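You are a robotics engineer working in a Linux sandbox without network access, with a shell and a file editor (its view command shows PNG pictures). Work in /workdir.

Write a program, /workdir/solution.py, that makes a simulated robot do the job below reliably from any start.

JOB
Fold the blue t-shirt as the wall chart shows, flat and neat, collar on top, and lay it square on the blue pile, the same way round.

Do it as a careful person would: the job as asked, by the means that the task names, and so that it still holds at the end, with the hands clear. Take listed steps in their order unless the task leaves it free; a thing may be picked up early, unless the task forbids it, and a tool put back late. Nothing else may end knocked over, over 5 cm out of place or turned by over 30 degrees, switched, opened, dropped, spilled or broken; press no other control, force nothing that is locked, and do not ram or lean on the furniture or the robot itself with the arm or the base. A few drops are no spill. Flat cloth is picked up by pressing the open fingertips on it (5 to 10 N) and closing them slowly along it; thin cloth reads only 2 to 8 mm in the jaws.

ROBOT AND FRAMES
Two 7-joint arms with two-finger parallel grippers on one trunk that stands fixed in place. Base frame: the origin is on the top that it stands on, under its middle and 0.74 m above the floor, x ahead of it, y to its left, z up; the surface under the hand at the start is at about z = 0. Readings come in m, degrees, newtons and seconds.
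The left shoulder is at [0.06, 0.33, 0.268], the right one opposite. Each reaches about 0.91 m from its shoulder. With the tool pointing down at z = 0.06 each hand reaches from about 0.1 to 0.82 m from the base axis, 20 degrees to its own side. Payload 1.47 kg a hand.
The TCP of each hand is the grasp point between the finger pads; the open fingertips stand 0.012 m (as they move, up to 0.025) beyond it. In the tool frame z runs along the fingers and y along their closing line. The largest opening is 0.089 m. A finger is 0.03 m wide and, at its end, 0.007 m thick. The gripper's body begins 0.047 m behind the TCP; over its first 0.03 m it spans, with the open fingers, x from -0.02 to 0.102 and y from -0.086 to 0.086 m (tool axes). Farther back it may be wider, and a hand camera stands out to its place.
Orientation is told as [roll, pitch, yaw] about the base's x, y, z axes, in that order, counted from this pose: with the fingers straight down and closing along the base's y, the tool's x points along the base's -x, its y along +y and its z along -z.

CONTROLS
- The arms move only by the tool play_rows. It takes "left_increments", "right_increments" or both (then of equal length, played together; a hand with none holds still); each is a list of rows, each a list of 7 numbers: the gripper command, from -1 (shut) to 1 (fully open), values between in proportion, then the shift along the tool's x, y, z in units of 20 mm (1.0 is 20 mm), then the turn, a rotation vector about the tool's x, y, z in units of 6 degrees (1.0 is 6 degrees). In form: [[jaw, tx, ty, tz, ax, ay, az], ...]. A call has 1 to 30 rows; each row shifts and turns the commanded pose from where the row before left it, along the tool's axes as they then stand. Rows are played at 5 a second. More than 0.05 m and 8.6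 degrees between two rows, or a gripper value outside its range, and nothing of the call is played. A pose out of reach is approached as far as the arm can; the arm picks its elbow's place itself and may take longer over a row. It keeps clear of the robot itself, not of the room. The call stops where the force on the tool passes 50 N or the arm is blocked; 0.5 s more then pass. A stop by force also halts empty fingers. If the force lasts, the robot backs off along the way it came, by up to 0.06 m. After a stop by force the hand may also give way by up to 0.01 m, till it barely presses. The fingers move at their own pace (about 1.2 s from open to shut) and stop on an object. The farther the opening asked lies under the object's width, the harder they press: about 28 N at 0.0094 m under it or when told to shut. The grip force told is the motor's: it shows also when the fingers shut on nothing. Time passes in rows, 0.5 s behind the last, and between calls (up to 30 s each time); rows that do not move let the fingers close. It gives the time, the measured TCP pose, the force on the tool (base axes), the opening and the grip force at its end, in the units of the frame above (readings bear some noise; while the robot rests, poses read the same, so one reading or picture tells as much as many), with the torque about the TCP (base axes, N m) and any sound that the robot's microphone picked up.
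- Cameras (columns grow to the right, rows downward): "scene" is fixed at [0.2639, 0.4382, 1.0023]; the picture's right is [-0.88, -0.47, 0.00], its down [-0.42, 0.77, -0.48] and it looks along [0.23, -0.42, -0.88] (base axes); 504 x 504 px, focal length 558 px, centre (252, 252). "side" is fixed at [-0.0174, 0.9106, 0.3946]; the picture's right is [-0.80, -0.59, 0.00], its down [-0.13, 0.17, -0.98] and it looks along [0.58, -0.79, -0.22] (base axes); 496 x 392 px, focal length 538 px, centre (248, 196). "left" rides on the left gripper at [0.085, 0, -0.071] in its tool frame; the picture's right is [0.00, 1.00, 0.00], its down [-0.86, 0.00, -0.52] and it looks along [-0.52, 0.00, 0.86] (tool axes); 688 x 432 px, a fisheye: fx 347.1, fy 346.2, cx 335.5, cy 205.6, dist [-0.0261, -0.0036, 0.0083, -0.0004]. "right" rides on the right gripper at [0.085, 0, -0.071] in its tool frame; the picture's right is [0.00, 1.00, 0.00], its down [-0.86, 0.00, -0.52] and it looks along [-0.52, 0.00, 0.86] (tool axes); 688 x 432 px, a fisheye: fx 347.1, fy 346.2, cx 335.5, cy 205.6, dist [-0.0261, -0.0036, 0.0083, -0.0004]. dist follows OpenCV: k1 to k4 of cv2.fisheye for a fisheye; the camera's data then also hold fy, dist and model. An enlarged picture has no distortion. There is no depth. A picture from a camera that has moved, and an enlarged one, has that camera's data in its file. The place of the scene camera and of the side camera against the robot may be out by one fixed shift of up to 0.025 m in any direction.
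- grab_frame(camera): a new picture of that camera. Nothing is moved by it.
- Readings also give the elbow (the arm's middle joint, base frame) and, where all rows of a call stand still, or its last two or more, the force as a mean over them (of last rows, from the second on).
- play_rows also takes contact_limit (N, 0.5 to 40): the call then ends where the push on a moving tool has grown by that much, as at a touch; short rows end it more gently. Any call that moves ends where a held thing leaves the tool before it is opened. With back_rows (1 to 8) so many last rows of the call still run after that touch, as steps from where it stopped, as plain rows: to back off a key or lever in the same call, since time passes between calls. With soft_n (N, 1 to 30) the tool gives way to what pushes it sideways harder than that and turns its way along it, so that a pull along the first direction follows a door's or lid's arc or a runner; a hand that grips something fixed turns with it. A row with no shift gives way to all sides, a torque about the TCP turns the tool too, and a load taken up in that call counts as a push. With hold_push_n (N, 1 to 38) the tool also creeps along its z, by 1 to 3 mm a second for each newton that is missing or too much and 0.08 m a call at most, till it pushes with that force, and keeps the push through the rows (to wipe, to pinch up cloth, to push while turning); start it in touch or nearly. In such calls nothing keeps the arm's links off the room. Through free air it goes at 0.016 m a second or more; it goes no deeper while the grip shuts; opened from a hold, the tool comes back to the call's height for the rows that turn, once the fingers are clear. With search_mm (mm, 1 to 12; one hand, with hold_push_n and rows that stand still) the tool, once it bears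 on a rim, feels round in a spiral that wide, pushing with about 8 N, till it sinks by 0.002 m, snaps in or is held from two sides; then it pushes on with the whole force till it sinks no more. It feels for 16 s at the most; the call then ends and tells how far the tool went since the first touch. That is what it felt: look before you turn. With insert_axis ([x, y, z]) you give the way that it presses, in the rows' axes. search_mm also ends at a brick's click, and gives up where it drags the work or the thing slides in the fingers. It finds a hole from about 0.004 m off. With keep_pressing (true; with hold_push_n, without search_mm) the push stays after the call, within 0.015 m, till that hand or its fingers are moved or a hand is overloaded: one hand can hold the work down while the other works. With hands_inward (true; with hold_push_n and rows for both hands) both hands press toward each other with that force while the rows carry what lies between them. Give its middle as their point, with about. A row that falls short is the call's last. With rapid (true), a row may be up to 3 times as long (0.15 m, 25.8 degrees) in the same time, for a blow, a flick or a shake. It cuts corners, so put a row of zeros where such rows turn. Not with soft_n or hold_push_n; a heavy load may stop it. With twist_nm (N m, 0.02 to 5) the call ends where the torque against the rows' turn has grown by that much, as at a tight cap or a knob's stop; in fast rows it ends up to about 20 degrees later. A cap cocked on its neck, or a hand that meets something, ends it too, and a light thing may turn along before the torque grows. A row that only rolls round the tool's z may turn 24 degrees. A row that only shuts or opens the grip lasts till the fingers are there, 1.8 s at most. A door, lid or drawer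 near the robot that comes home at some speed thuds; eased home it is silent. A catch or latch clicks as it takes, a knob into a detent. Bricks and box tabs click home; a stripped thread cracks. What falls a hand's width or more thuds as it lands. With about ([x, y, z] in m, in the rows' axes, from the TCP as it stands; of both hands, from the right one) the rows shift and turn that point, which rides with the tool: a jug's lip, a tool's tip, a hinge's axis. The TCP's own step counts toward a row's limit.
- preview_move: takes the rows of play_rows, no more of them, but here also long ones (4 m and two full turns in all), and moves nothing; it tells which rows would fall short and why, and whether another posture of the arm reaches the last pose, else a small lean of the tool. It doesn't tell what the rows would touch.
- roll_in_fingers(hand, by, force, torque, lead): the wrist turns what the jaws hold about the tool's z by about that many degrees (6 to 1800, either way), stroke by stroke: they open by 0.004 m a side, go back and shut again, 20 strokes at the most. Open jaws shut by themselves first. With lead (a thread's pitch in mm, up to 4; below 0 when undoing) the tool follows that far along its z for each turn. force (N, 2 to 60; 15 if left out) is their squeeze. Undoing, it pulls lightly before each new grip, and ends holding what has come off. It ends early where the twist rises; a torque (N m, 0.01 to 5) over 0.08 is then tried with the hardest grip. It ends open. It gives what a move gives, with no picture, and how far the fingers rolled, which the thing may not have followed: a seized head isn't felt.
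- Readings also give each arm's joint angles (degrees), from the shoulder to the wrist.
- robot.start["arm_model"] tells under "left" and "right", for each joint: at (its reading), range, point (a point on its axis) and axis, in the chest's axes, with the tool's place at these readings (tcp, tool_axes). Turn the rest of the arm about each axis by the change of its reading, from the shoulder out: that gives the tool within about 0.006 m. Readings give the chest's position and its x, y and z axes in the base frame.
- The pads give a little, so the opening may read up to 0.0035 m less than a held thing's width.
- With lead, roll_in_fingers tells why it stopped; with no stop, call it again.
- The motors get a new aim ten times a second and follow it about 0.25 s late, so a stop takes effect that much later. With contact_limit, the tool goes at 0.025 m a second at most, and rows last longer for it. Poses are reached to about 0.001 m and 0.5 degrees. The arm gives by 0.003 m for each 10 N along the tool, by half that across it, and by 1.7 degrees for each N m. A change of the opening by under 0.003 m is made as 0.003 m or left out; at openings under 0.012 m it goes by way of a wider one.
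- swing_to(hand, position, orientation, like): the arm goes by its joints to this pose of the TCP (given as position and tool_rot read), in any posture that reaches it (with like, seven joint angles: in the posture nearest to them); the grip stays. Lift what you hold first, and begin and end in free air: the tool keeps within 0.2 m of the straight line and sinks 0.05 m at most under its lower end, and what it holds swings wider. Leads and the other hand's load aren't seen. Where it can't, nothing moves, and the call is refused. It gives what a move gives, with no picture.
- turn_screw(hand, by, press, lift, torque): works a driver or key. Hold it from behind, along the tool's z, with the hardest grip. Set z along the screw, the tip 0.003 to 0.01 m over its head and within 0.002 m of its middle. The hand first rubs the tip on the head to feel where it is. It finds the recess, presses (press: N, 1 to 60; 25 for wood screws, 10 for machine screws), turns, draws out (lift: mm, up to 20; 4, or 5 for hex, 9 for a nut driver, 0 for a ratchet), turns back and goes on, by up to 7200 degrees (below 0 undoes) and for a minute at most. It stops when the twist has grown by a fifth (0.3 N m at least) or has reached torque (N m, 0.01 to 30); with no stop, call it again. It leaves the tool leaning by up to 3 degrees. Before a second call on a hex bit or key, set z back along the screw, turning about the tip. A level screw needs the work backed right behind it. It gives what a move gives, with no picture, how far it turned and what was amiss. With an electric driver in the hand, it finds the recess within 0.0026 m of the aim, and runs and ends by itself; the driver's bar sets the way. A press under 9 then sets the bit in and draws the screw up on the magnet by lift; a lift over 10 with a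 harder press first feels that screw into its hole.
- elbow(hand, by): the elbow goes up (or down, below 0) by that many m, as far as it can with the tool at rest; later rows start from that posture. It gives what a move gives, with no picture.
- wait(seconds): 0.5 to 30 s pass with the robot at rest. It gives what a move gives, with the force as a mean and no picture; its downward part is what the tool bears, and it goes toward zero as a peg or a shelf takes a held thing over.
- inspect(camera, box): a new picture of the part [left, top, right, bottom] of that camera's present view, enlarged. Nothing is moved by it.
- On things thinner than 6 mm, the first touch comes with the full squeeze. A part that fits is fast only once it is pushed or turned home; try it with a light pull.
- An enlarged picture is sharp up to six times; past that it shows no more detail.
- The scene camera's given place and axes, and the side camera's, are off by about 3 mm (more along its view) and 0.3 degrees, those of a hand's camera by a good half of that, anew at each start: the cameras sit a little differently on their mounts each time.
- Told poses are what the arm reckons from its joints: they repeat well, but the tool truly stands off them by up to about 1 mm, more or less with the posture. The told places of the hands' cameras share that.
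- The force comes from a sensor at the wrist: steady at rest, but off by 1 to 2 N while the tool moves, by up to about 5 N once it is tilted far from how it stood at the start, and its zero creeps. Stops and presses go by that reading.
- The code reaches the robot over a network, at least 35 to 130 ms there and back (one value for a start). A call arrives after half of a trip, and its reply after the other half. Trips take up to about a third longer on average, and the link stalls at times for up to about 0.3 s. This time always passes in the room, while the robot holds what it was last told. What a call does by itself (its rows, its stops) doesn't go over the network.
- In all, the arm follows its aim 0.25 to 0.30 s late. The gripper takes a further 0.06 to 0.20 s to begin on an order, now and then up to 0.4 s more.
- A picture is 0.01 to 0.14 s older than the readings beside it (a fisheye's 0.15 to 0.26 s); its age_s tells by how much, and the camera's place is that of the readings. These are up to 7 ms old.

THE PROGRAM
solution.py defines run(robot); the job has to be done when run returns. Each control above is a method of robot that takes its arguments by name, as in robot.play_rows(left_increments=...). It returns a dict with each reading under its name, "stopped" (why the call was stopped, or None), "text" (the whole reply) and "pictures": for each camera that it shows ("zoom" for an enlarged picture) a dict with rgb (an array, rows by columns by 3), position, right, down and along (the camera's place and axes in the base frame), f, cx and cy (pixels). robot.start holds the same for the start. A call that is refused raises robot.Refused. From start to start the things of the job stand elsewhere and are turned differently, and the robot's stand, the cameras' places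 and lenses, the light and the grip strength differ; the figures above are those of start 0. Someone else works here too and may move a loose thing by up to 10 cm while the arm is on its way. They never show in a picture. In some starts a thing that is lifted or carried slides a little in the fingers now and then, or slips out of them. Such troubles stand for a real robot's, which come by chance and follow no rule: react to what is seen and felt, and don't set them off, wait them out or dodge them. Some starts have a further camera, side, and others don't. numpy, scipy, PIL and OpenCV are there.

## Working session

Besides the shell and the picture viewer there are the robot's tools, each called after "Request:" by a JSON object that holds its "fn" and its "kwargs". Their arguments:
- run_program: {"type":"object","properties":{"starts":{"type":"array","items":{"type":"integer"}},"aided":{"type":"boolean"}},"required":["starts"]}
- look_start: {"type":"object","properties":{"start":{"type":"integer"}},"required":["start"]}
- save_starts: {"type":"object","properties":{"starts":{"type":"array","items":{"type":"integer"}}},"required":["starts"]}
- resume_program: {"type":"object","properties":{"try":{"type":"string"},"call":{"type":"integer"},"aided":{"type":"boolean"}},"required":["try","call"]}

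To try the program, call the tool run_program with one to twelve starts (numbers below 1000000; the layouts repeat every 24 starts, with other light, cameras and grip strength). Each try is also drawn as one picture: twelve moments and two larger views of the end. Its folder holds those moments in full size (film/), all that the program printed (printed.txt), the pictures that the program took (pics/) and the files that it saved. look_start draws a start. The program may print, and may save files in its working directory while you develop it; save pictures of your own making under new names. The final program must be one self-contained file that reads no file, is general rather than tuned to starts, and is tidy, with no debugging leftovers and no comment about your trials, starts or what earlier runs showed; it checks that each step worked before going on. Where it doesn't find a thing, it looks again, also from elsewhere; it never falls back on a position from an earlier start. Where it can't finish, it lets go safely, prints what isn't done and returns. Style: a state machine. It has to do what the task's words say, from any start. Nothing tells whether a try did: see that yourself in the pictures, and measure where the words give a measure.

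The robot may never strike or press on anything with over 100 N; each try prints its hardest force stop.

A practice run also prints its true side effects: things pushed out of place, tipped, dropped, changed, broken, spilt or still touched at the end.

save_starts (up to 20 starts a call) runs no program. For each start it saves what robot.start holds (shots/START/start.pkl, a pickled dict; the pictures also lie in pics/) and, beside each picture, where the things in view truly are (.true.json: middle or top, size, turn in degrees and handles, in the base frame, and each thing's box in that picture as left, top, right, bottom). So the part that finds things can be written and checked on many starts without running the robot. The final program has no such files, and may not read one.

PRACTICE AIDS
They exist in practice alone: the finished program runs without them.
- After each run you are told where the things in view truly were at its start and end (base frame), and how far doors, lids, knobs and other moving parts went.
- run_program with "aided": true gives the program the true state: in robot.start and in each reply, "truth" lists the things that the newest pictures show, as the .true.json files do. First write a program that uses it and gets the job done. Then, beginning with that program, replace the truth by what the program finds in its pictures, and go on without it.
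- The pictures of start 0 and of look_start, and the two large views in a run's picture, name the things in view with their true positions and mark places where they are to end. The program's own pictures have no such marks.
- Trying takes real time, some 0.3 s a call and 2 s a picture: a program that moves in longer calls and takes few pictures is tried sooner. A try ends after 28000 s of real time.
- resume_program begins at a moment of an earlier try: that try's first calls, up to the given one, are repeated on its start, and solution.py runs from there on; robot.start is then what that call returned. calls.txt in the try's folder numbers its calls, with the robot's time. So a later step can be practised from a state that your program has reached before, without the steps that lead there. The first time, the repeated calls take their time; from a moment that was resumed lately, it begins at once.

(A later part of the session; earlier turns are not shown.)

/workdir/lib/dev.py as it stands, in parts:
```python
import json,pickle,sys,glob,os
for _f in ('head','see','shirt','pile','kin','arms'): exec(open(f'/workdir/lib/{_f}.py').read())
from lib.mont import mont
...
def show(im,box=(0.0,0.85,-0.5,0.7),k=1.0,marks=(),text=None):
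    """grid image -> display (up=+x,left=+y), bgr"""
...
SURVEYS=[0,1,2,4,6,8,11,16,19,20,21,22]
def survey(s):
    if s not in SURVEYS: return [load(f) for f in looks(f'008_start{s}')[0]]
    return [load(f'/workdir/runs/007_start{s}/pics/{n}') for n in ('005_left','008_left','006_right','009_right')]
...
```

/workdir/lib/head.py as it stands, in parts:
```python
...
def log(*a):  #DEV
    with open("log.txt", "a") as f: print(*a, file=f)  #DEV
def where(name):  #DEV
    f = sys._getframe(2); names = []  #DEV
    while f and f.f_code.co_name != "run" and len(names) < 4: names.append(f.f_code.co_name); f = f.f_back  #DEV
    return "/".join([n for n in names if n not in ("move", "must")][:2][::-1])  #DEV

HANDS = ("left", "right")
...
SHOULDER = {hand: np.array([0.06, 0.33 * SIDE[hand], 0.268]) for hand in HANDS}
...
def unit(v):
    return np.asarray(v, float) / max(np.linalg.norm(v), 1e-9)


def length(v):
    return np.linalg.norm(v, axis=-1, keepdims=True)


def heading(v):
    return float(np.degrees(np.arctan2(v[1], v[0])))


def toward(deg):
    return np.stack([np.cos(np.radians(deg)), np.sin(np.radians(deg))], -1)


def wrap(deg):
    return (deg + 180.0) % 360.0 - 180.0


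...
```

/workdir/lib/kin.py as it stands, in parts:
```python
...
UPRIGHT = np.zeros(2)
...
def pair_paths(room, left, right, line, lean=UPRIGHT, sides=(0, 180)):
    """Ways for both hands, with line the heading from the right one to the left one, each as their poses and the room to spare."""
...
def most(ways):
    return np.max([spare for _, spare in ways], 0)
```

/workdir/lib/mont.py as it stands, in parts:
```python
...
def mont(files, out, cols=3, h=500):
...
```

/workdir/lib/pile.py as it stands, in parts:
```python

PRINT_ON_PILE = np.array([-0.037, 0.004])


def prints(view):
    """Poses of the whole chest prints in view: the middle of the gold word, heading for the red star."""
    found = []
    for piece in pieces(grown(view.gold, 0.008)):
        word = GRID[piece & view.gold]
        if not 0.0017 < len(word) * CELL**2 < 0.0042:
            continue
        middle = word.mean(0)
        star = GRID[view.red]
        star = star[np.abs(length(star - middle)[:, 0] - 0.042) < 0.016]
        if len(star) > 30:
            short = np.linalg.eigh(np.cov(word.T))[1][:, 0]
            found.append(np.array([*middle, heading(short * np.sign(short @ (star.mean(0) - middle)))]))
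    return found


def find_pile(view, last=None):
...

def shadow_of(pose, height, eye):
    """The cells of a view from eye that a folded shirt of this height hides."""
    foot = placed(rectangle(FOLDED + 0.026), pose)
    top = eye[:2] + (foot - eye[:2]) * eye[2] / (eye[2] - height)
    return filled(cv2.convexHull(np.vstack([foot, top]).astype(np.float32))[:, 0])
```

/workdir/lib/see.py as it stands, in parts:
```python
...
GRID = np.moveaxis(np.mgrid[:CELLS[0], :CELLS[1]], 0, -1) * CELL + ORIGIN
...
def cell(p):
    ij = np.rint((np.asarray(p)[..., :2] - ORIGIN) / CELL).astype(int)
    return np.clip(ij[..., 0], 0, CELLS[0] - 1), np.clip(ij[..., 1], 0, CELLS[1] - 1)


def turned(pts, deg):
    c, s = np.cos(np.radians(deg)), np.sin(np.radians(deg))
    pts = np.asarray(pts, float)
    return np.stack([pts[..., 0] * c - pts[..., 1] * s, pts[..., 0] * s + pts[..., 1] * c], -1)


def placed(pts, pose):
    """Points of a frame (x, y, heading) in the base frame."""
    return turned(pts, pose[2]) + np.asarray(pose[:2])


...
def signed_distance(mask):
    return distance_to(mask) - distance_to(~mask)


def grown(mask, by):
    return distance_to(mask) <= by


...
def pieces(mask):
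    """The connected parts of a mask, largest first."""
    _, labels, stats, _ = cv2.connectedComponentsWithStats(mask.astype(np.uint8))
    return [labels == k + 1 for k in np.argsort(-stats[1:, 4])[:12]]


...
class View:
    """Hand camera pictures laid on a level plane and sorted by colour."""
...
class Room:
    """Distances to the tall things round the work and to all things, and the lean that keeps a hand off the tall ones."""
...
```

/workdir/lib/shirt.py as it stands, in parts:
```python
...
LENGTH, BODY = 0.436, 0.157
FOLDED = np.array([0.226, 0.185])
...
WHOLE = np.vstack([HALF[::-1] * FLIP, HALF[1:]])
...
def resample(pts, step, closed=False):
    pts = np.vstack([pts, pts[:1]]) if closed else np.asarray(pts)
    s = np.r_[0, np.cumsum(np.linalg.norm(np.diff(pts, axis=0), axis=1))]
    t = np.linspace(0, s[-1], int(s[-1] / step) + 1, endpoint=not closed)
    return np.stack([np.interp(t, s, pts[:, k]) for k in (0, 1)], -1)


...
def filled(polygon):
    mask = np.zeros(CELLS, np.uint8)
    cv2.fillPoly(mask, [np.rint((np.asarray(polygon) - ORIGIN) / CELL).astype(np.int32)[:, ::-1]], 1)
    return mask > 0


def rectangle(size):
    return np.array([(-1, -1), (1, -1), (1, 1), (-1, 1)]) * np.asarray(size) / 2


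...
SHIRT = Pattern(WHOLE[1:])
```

View /workdir/v/a.png

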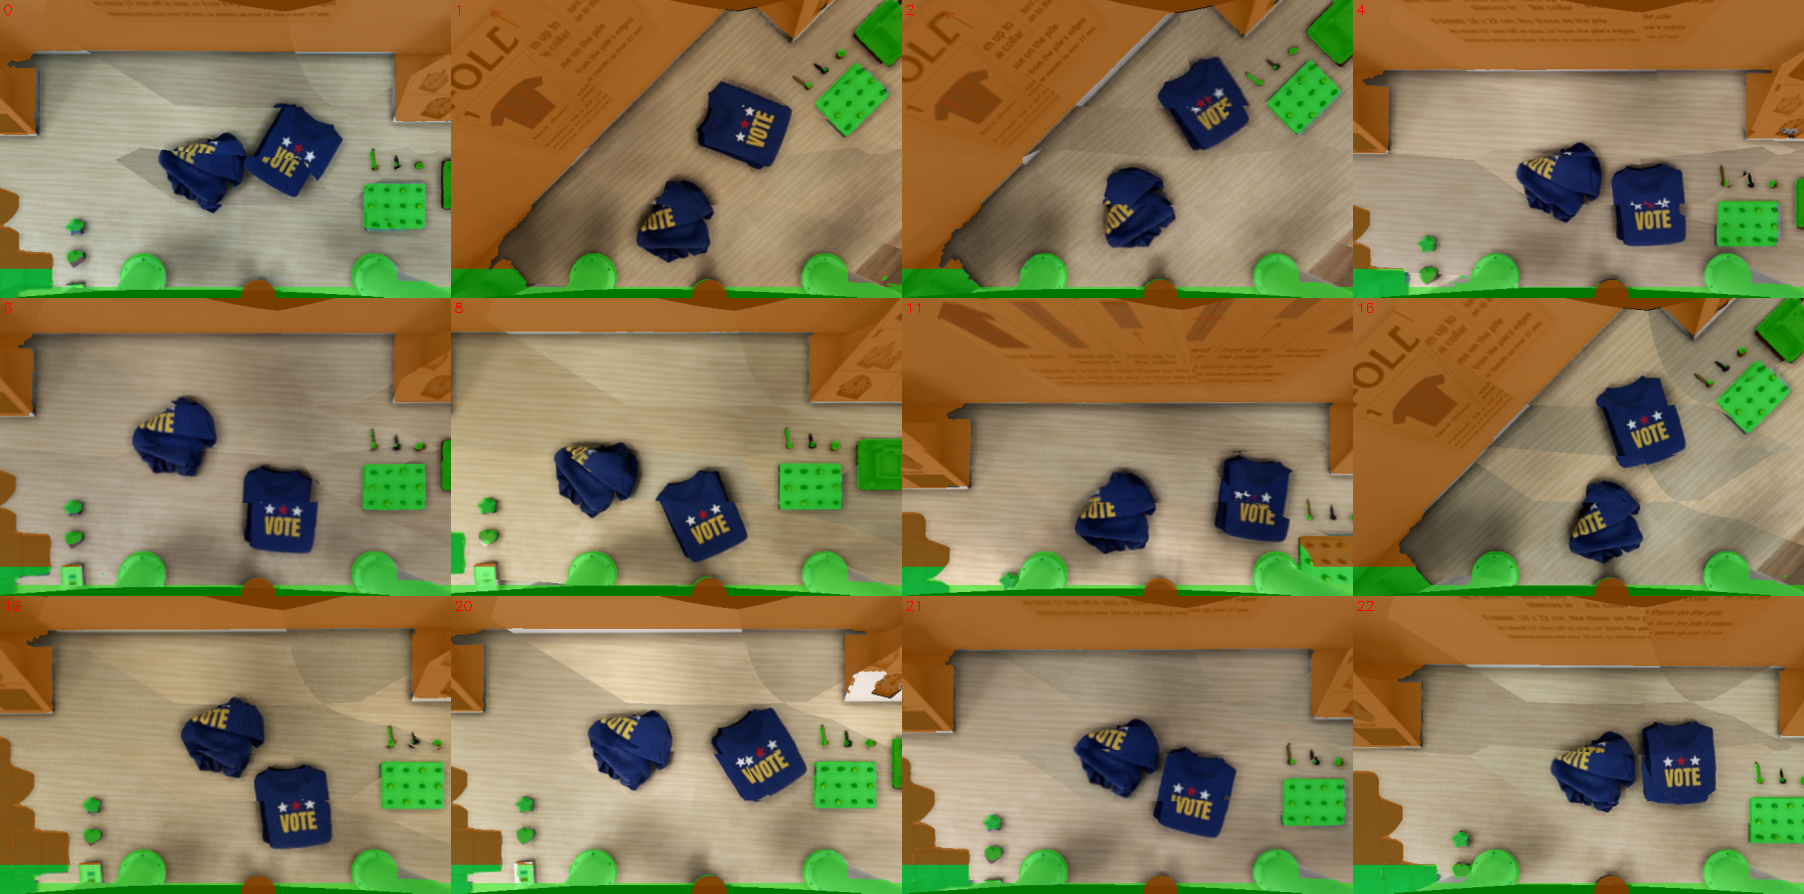

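```bash
cd /workdir; python3 - <<'E'
s=open('lib/pile.py').read()
s=s.replace("heading(short * np.sign(short @ (star.mean(0) - middle)))]))","heading(short * np.sign(short @ (star.mean(0) - middle))) - WORD_SLANT]))")
s=s.replace("PRINT_ON_PILE = np.array([-0.037, 0.004])","PRINT_ON_PILE = np.array([-0.037, 0.004])\nWORD_SLANT = 1.5\nPILE_TOP = 0.042")
s=s.replace('''def shadow_of(pose, height, eye):
    """The cells of a view from eye that a folded shirt of this height hides."""''','''def shadow_of(pose, eye):
    """The cells of a view from eye that the pile hides."""''').replace("(eye[2] - height)","(eye[2] - PILE_TOP)")
open('lib/pile.py','w').write(s)
E
cat > lib/moves.py <<'E'


ANY_SIDE = (0, 90, 180, 270)
TUCKED = np.clip(WHOLE, -0.205, [LENGTH, 0.205])
CREASE = FOLDED[1] / 2
SIDE_BITE, HEM_BITE, PACKET_BITE = 0.018, 0.02, 0.025
HEM_INSET, PACKET_INSET = 0.015, 0.025
TAUT = 0.002


def in_frames(frames, pts):
    """Points (stage, 3) of each of the frames (..., 3) in the base frame."""
    pts = np.asarray(pts, float)
    xy = frames[..., None, :2] + turned(pts[:, :2], frames[..., 2:])
    return np.concatenate([xy, np.broadcast_to(pts[:, 2:], xy.shape[:-1] + (1,))], -1)


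def line_of(deg):
    """A heading from the right hand to the left one, counted so that it never jumps while the arms are uncrossed."""
    return (deg + 90) % 360 - 90


def lay_stages(hang, drag=0.04):
    """The way of a hand that lays cloth of this length down along x, ending at the origin."""
    return np.array([(hang + drag + 0.02, 0, hang + 0.02), (0.05, 0, 0.035), (0, 0, 0.012)])


def cover(polygon):
    """Points on the rim of a shape and inside it."""
    rim = resample(np.asarray(polygon, float), 0.035, closed=True)
    return np.vstack([rim, polygon, (rim[::3] + rim.mean(0)) / 2])


def overall(must, *wishes):
    """One score from the room that a move leaves and the room left for what is to follow."""
    terms = np.minimum([must, *wishes], 0.03)
    return terms.min(0) + 0.1 * terms.sum(0) - (must < 0.003)


def either_hand(room, a, b, line, lean=UPRIGHT, sides=(0, 180)):
    """Ways for the hands along a and b, whichever takes which; line is the heading from b to a."""
    line = line + np.zeros(a.shape[:-1])
    return pair_paths(room, a, b, line, lean, sides) + pair_paths(room, b, a, line + 180, lean, sides)


def side_fold(room, poses, side, starts=((0.017, BODY - SIDE_BITE), (0.31, 0.18)), ends=(0.046, 0.005), sides=(0, 180)):
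    """Ways to take one side of the shirt by hem and sleeve, at starts, and to lay it over as far as ends."""
    arcs = []
    for (u, v), end in zip(starts, ends):
        rise = 0.35 * (v - end)
        arcs.append(in_frames(poses, [(u, side * (v + share * (end - v)), z) for share, z in ((0, 0.003), (0.33, 0.003 + rise), (0.67, 0.011 + rise), (1, 0.011))]))
    return either_hand(room, arcs[1], arcs[0], poses[..., 2:], sides=sides)


def hem_fold(room, poses, starts=((HEM_BITE, CREASE - HEM_INSET), (HEM_BITE, HEM_INSET - CREASE)), end=(LENGTH - 0.045, 0.0)):
    """Ways to take the hem by its corners, at starts, and to lay its middle on end."""
    half = (starts[0][1] - starts[1][1]) / 2 + TAUT
    arcs = []
    for (u, v), side in zip(starts, (1, -1)):
        far, to = end[0] - u, end[1] + side * half
        arcs.append(in_frames(poses, [(u, v, 0.004), (u + 0.004, v + side * TAUT, 0.022), (u + 0.42 * far, (v + to) / 2, 0.42 * far),
                                      (u + 0.58 * far, (v + to) / 2, 0.42 * far), (end[0] - 0.03, to, 0.044), (end[0], to, 0.014)]))
    lean = toward(poses[..., 2:]) * np.array([10, 10, 0, 0, 0, 0])[:, None]
    return either_hand(room, *arcs, poses[..., 2:] + 90, lean)


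def packet_lay(room, poses, floor, targets, level, flip, size=FOLDED, starts=((PACKET_BITE, CREASE - PACKET_INSET), (PACKET_BITE, PACKET_INSET - CREASE))):
    """Ways to lift the folded shirt by its fold and lay it on targets, turned over if flip.

    poses are at the middle of the fold and targets at the middle of the shirt; floor and level are their heights.
    """
    hang = size[0] - PACKET_BITE
    high = hang + PILE_TOP + 0.02
    rest, drag = PACKET_BITE + 0.003 - size[0] / 2, 0.05
    poses, targets = np.broadcast_arrays(poses, targets)
    arcs = []
    for (u, v), side in zip(starts, (1, -1)):
        wide = v + side * TAUT
        to = -wide if flip else wide
        up = [(u, v, floor + 0.006), (u + 0.01, wide, floor + 0.025), (u + 0.6 * hang, wide, floor + 0.75 * hang), (u + 0.8 * hang, wide, high)]
        down = [(rest + hang + drag, to, high), (rest + hang + drag - 0.02, to, level + hang - 0.01), (rest + drag + 0.03, to, level + 0.054), (rest, to, level + 0.014)]
        arcs.append(np.concatenate([in_frames(poses, up), in_frames(targets, down)], -2))
    lines = np.where(np.arange(8) < 4, line_of(poses[..., 2:] + (-90 if flip else 90)), line_of(targets[..., 2:] + 90))
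    return pair_paths(room, *(arcs[::-1] if flip else arcs), lines)


def folds(room, poses, pile):
    """The ways for each step of the chart, with the shirt face down in these poses."""
    packets = np.concatenate([poses[..., :2] + turned([LENGTH - FOLDED[0], 0], poses[..., 2]), poses[..., 2:]], -1)
    return [side_fold(room, poses, 1), side_fold(room, poses, -1), hem_fold(room, poses), packet_lay(room, packets, 0.0, pile, PILE_TOP, True)]


class Hold:
    """The shirt as it hangs from two points of its pattern: x runs down, y toward the left hand's point."""

    def __init__(self, left, right):
        self.middle, self.across = (left + right) / 2, unit(left - right)
        self.sense = np.sign((np.array([LENGTH / 2, 0]) - self.middle) @ turned(self.across, -90))
        self.down = turned(self.across, -90) * self.sense

    def __call__(self, pts):
        return (pts - self.middle) @ np.array([self.down, self.across]).T

    def laid(self, frames, side):
        """Poses of the pattern once it is laid in the frames, the left hand on this side of their x."""
        origin = frames[..., :2] + turned(self(np.zeros(2)) * [1, side], frames[..., 2])
        return np.concatenate([origin, wrap(frames[..., 2:] + heading([self.down[0], side * self.across[0]]))], -1)

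    def frames(self, poses, side):
        """The frames in which to lay the shirt for its pattern to get these poses."""
        own = self.laid(np.zeros(3), side)
        turn = poses[..., 2] - own[2]
        return np.concatenate([poses[..., :2] - turned(own[:2], turn), turn[..., None]], -1)


class Table:
    """Where cloth can lie, and the berths: poses in which the shirt can be folded and turned onto the pile."""

    def __init__(self, room, pile):
        self.room, self.pile = room, pile
        self.free = np.minimum(room.from_any, signed_distance(filled(placed(rectangle(FOLDED + 0.015), pile))))
        reached = [(hand, (u, 0), 0.75) for hand in HANDS for u in (0, 0.31)]
        poses, fit = self.spots(TUCKED, np.arange(60, 301, 10.0), reached, keep=30)
        ease = np.concatenate([np.min([most(ways) for ways in folds(room, part, pile)], 0) for part in np.array_split(poses, 8)])
        best = np.argsort(-overall(ease, fit))[:80]
        self.berths, self.berth_room = poses[best], np.minimum(ease, fit)[best] - (ease[best] < 0)
        log("BERTHS", len(poses), *[f"{poses[k]} {ease[k]:.3f} {fit[k]:.3f} |" for k in best[[0, 5, 20, 79]]])  #DEV

    def fit(self, shape, frames):
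        """The room that a shape has in each of the frames."""
        return np.minimum(self.free[cell(frames[..., None, :2] + turned(cover(shape), frames[..., 2:]))].min(-1), 0.03)

    def spots(self, shape, headings, reached, keep=10):
        """For each heading the frames in which a shape has most room, and that room.

        reached lists hands, the points of the frame that they have to get to, and how far they may stretch for it.
        """
        xy = GRID[::10, ::10][self.free[::10, ::10] > 0]
        frames = np.concatenate([np.broadcast_to(xy, (len(headings), *xy.shape)), np.broadcast_to(np.reshape(headings, (-1, 1, 1)), (len(headings), len(xy), 1))], -1)
        fit = rank = np.array([self.fit(shape, row) for row in frames])
        for hand, point, far in reached:
            p = frames[..., :2] + turned(point, frames[..., 2])
            d = length(p - SHOULDER[hand][:2])[..., 0]
            rank = np.min([rank, 0.5 * (far - d), d - 0.12, self.room.from_tall[cell(p)] - 0.025], 0)
        rank = rank - 0.03 * length(frames[..., :2] + turned(np.mean(shape, 0), frames[..., 2]) - [0.38, 0.1])[..., 0]
        best = np.arange(len(headings))[:, None], np.argsort(-rank, 1)[:, :keep]
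        good = rank[best] > rank.max() - 0.07
        return frames[best][good], fit[best][good]
E
cat > lib/build.sh <<'E'
#!/bin/bash
cd /workdir; cat lib/head.py lib/see.py lib/shirt.py lib/pile.py lib/kin.py lib/moves.py lib/arms.py "$@" > solution.py; python3 -m py_compile solution.py && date
E
sed -i "s/('head','see','shirt','pile','kin','arms')/('head','see','shirt','pile','kin','moves','arms')/" lib/dev.py
cat > t12.py <<'E'
from lib.dev import *
def setup(n):
    if n in SURVEYS: sv=survey(n)
    elif n in (10,15): sv=None
    else: sv=survey(n)
    L=View(sv[:2]); pile=find_pile(View(sv[:2],0.038)); bare=L.bare|(View(sv[2:]).bare if len(sv)>2 else (GRID[...,1]<-.25)&(GRID[...,1]>-.45)&(GRID[...,0]<.55))
    hidden=shadow_of(pile,np.array(sv[0]['position']))
    cloth=L.cloth&~hidden&grown(L.bare&(length(GRID-sv[0]['position'][:2])[...,0]<0.33),0.12)
    return L,Room(bare,pieces(ndimage.binary_opening(cloth))[0]|hidden),pile
if __name__=='__main__':
  ims=[]
  for n in map(int,sys.argv[1:]):
    L,room,pile=setup(n); t=time.time(); T=Table(room,pile); b=T.berths[0]
    print(n,round(time.time()-t,1),b,'fit',T.fit(TUCKED,b).round(3),'folds',np.round([most(w) for w in folds(room,b,pile)],3),T.berth_room[[0,10,40,79]],np.unique(T.berths[T.berth_room>T.berth_room.max()-.012,2]).astype(int))
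    im=L.rgb.copy(); im[room.from_tall<0]*=.5
    ims.append(show(im,box=(0,.85,-.45,.64),k=.6,text=str(n),marks=[(placed(SHIRT.pts,b),(0,0,255))]))
  mont(ims,'v/a.png',6,ims[0].shape[0])
E
python3 t12.py 0 1 2 3 4 5 6 7 8 9 11 12 13 14 16 17 18 19 20 21 22 23
```

```text
0 2.4 [ 0.32  0.07 80.  ] fit 0.006 folds [0.026 0.04  0.017 0.012] [ 0.006 -0.022 -1.006 -1.014] [ 70  80  90 100]
1 2.4 [  0.4    0.23 230.  ] fit -0.014 folds [0.04  0.014 0.007 0.015] [-0.014 -1.016 -1.029 -1.032] [210 220 230]
2 2.3 [  0.44  -0.05 130.  ] fit 0.008 folds [0.007 0.009 0.015 0.011] [ 0.007 -0.035 -1.006 -1.015] [130 190 200 210 220]
3 2.3 [  0.58   0.09 170.  ] fit 0.008 folds [0.04  0.019 0.026 0.02 ] [ 0.008  0.002 -0.006 -1.008] [120 150 160 170 180 190 200]
4 2.2 [ 0.32  0.07 80.  ] fit 0.03 folds [0.026 0.033 0.017 0.011] [ 0.011  0.002 -1.009 -1.018] [ 70  80  90 100]
5 2.2 [  0.58   0.11 180.  ] fit 0.03 folds [0.033 0.034 0.026 0.026] [0.026 0.022 0.017 0.008] [160 170 180 190 200]
6 2.2 [ 0.32  0.07 80.  ] fit 0.023 folds [0.026 0.04  0.017 0.011] [ 0.011  0.    -1.011 -1.02 ] [70 80]
7 2.3 [  0.56   0.17 180.  ] fit 0.03 folds [0.04  0.024 0.026 0.024] [ 0.024  0.019  0.006 -1.008] [150 160 170 180 190 200]
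8 2.5 [  0.44   0.07 190.  ] fit -0.031 folds [0.04  0.009 0.004 0.01 ] [-0.031 -1.013 -1.036 -1.042] [100]
9 2.2 [  0.6    0.15 190.  ] fit 0.03 folds [0.037 0.026 0.032 0.026] [0.026 0.026 0.018 0.015] [120 150 160 170 180 190 200 280]
11 2.3 [  0.46   0.11 190.  ] fit -0.008 folds [0.039 0.009 0.004 0.014] [-0.008 -1.008 -1.015 -1.019] [190]
12 2.3 [  0.56   0.23 190.  ] fit 0.028 folds [0.03  0.025 0.026 0.026] [ 0.025  0.018  0.006 -1.008] [150 160 170 180 190 200]
13 2.3 [  0.58   0.17 180.  ] fit 0.03 folds [0.04  0.019 0.026 0.014] [ 0.014  0.014  0.009 -1.   ] [160 170 180 190 200 210]
14 2.3 [  0.58   0.07 170.  ] fit 0.03 folds [0.04  0.035 0.026 0.026] [0.026 0.026 0.022 0.017] [120 130 140 150 160 170 180 190 200]
16 2.5 [  0.44   0.21 210.  ] fit -0.003 folds [0.04  0.007 0.005 0.015] [-0.003 -1.013 -1.028 -1.03 ] [210 220]
17 2.4 [  0.56   0.09 170.  ] fit 0.03 folds [0.04  0.032 0.026 0.026] [ 0.026  0.02   0.009 -0.02 ] [170 180 190]
18 2.3 [  0.6    0.13 190.  ] fit 0.03 folds [0.034 0.035 0.03  0.026] [0.026 0.026 0.02  0.02 ] [120 130 140 150 160 170 180 190 200 210]
19 2.4 [ 0.26  0.09 70.  ] fit -0.004 folds [0.013 0.04  0.012 0.007] [-0.004 -1.003 -1.013 -1.023] [ 70  80 110]
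20 2.3 [  0.58   0.23 190.  ] fit 0.014 folds [0.038 0.024 0.026 0.017] [ 0.014  0.002 -1.004 -1.014] [180 190 200]
21 2.2 [ 0.3   0.07 70.  ] fit 0.013 folds [0.04  0.04  0.01  0.015] [ 0.01   0.001 -1.006 -1.013] [60 70 80 90]
22 2.3 [  0.54   0.17 180.  ] fit 0.023 folds [0.037 0.023 0.026 0.023] [ 0.023  0.01  -1.003 -1.012] [170 180 190]
23 2.3 [  0.54   0.13 180.  ] fit 0.022 folds [0.035 0.031 0.024 0.024] [ 0.022  0.013  0.005 -1.004] [130 140 150 160 170 180 190]
```

View /workdir/v/a.png

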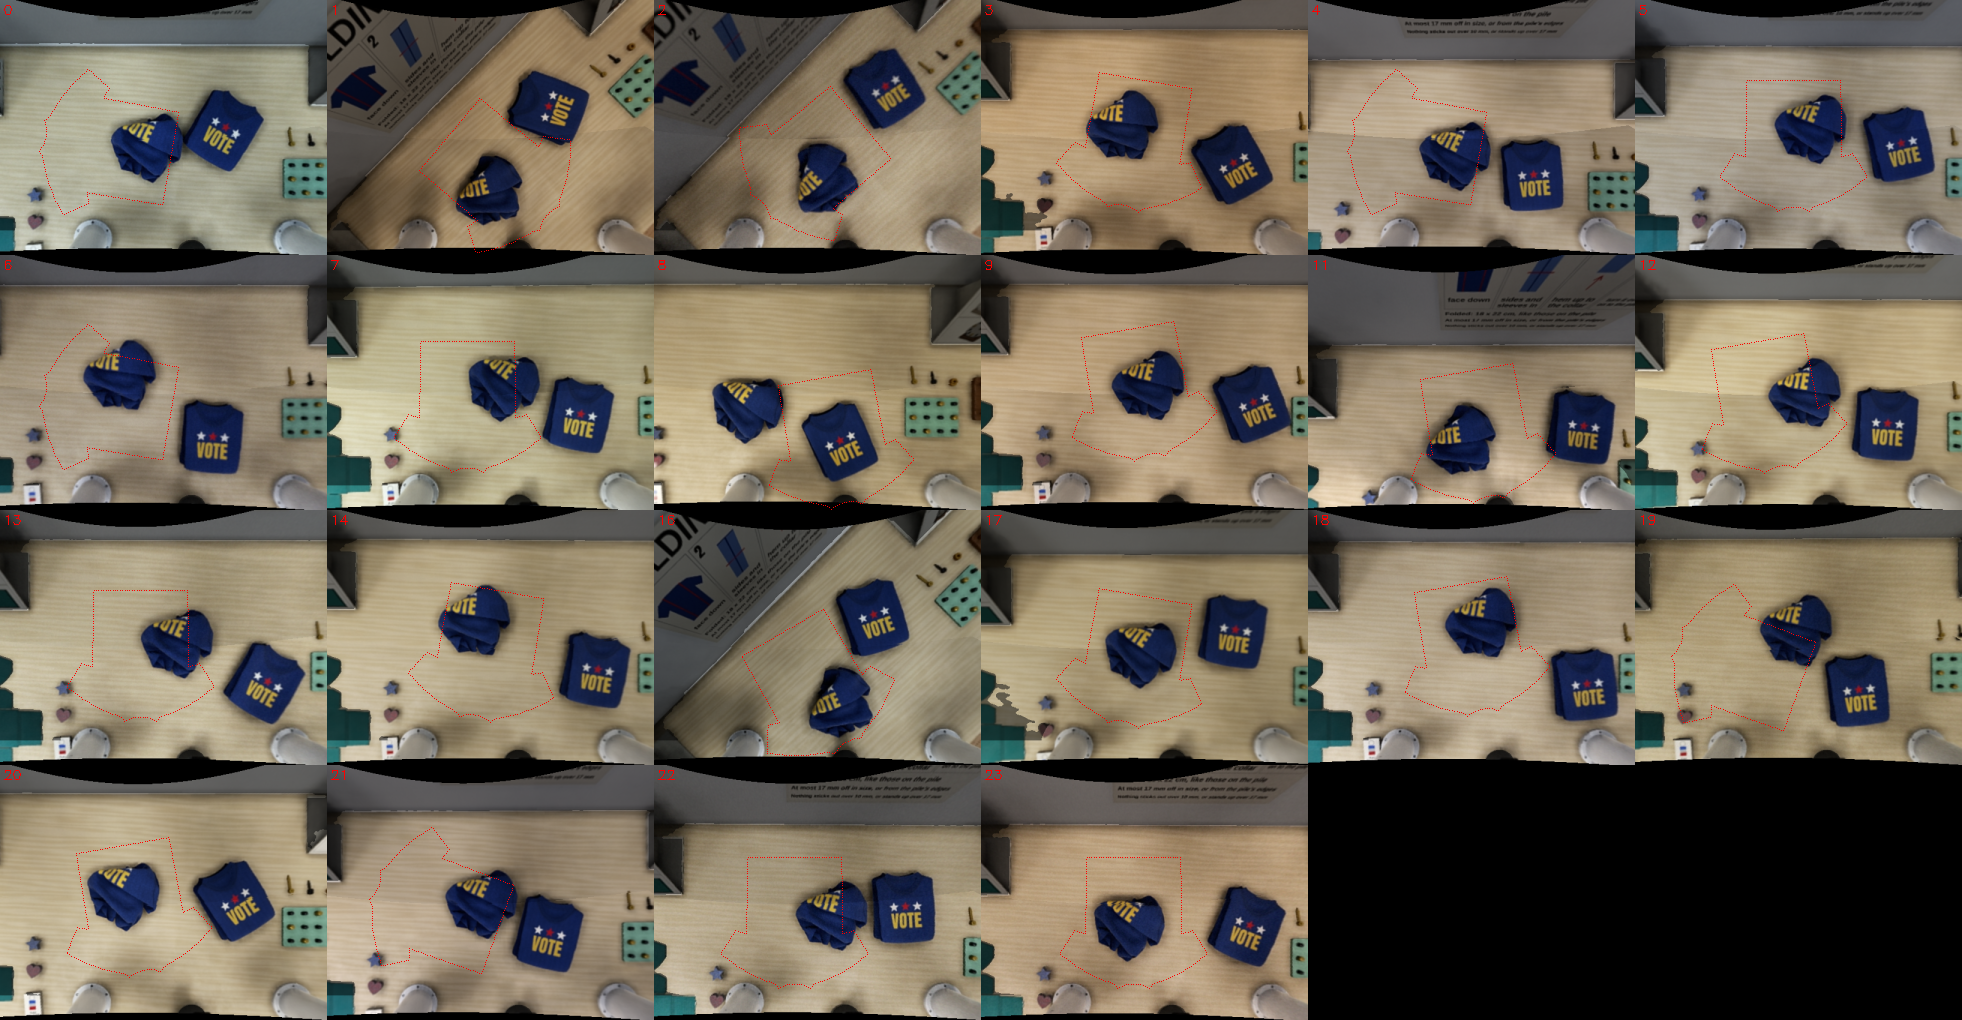

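```bash
cd /workdir; python3 - <<'E'
s=open('lib/moves.py').read()
s=s.replace('''    return np.vstack([rim, polygon, (rim[::3] + rim.mean(0)) / 2])''','''    return np.vstack([rim, polygon, (rim[::2] + rim.mean(0)) / 2, (3 * rim[1::2] + rim.mean(0)) / 4, rim.mean(0)])''')
open('lib/moves.py','w').write(s)
E
cat > t13.py <<'E'
from t12 import *
Table.__init__=lambda s,room,pile: s.__dict__.update(room=room,free=np.minimum(room.from_any, signed_distance(filled(placed(rectangle(FOLDED + 0.015), pile)))))
ims=[]
for n in map(int,sys.argv[1:]):
    L,room,pile=setup(n); T=Table(room,pile)
    xy=GRID[::10,::10].reshape(-1,2); xy=xy[(T.free[cell(xy)]>0)&(length(xy-SHOULDER['right'][:2])[:,0]<.9)]
    P=np.concatenate([np.c_[xy,np.full(len(xy),h)] for h in np.arange(50,311,10.)])
    fit=T.fit(TUCKED,P); P,fit=P[fit>-0.005],fit[fit>-0.005]
    E=np.concatenate([np.array([most(w) for w in folds(room,p,pile)]) for p in np.array_split(P,len(P)//150+1)],1)
    print('==',n,len(P)); marks=[]
    for name,rows,col in (('sides',[0,1],(0,255,0)),('s+hem',[0,1,2],(255,255,0)),('s+turn',[0,1,3],None),('all',[0,1,2,3],(0,0,255))):
        sc=np.minimum(E[rows].min(0),fit+.005); k=np.argmax(sc+.01*E.sum(0)); print('  ',name,(sc>.01).sum(),(sc>0).sum(),P[k],fit[k].round(3),E[:,k])
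        if col: marks.append((placed(SHIRT.pts,P[k]),col))
    im=L.rgb.copy(); im[room.from_tall<0]*=.5
    ims.append(show(im,box=(0,.85,-.45,.74),k=.7,text=str(n),marks=marks))
mont(ims,'v/a.png',4,ims[0].shape[0])
E
python3 t13.py 0 1 2 8 11 16 19 21
```

```text
== 0 942
   sides 110 225 [ 0.42  0.11 90.  ] 0.03 [ 0.038  0.039 -0.008  0.02 ]
   s+hem 3 42 [ 0.32  0.07 80.  ] 0.006 [0.026 0.04  0.017 0.012]
   s+turn 22 53 [ 0.36  0.09 80.  ] 0.029 [ 0.04   0.04  -0.007  0.025]
   all 1 14 [ 0.32  0.07 80.  ] 0.006 [0.026 0.04  0.017 0.012]
== 1 788
   sides 0 16 [  0.32  -0.19 260.  ] 0.004 [ 0.04   0.021 -0.056 -0.065]
   s+hem 0 0 [ 0.16 -0.01 50.  ] 0.002 [-0.006  0.04   0.005 -0.06 ]
   s+turn 0 1 [  0.44   0.23 210.  ] -0.003 [ 0.039 -0.    -0.013  0.01 ]
   all 0 0 [  0.44   0.23 210.  ] -0.003 [ 0.039 -0.    -0.013  0.01 ]
== 2 1073
   sides 28 117 [  0.48   0.17 210.  ] 0.022 [0.04  0.037 0.01  0.002]
   s+hem 8 48 [ 0.2  -0.05 50.  ] 0.017 [ 0.026  0.04   0.018 -0.064]
   s+turn 0 45 [  0.44  -0.05 130.  ] 0.008 [0.007 0.009 0.015 0.011]
   all 0 18 [  0.44  -0.05 130.  ] 0.008 [0.007 0.009 0.015 0.011]
== 8 1152
   sides 146 264 [ 0.32  0.19 50.  ] 0.03 [ 0.04   0.036 -0.202 -0.265]
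   s+hem 0 4 [  0.54   0.01 100.  ] 0.002 [0.04  0.007 0.008 0.   ]
   s+turn 4 14 [  0.52   0.07 100.  ] 0.007 [ 0.037  0.025 -0.008  0.012]
   all 0 2 [  0.54   0.03 100.  ] 0.009 [0.04  0.005 0.    0.004]
== 11 452
   sides 33 145 [  0.5    0.09 180.  ] 0.024 [ 0.033  0.031 -0.024 -0.003]
   s+hem 0 17 [ 0.28 -0.11 90.  ] 0.017 [ 0.025  0.021  0.006 -0.051]
   s+turn 3 10 [  0.5    0.13 190.  ] 0.014 [ 0.027  0.019 -0.034  0.016]
   all 0 0 [  0.48   0.07 180.  ] -0.003 [ 0.036  0.026 -0.003  0.012]
== 16 837
   sides 2 16 [  0.32  -0.21 260.  ] 0.007 [ 0.04   0.021 -0.078 -0.067]
   s+hem 0 1 [  0.44   0.21 210.  ] -0.003 [0.04  0.007 0.005 0.015]
   s+turn 0 1 [  0.44   0.21 210.  ] -0.003 [0.04  0.007 0.005 0.015]
   all 0 1 [  0.44   0.21 210.  ] -0.003 [0.04  0.007 0.005 0.015]
== 19 1342
   sides 188 350 [ 0.42  0.05 80.  ] 0.03 [ 0.04   0.035 -0.021  0.006]
   s+hem 40 103 [ 0.34  0.05 60.  ] 0.022 [ 0.04   0.039  0.026 -0.018]
   s+turn 49 141 [  0.62   0.37 210.  ] 0.024 [ 0.032  0.03  -0.43   0.026]
   all 0 12 [  0.5    0.09 110.  ] 0.014 [0.024 0.013 0.024 0.003]
== 21 976
   sides 126 263 [ 0.32  0.07 70.  ] 0.03 [0.04  0.035 0.011 0.018]
   s+hem 35 88 [ 0.36  0.03 80.  ] 0.019 [ 0.028  0.038  0.025 -0.009]
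   s+turn 28 97 [ 0.32  0.07 70.  ] 0.03 [0.04  0.035 0.011 0.018]
   all 2 15 [ 0.32  0.07 70.  ] 0.03 [0.04  0.035 0.011 0.018]
```

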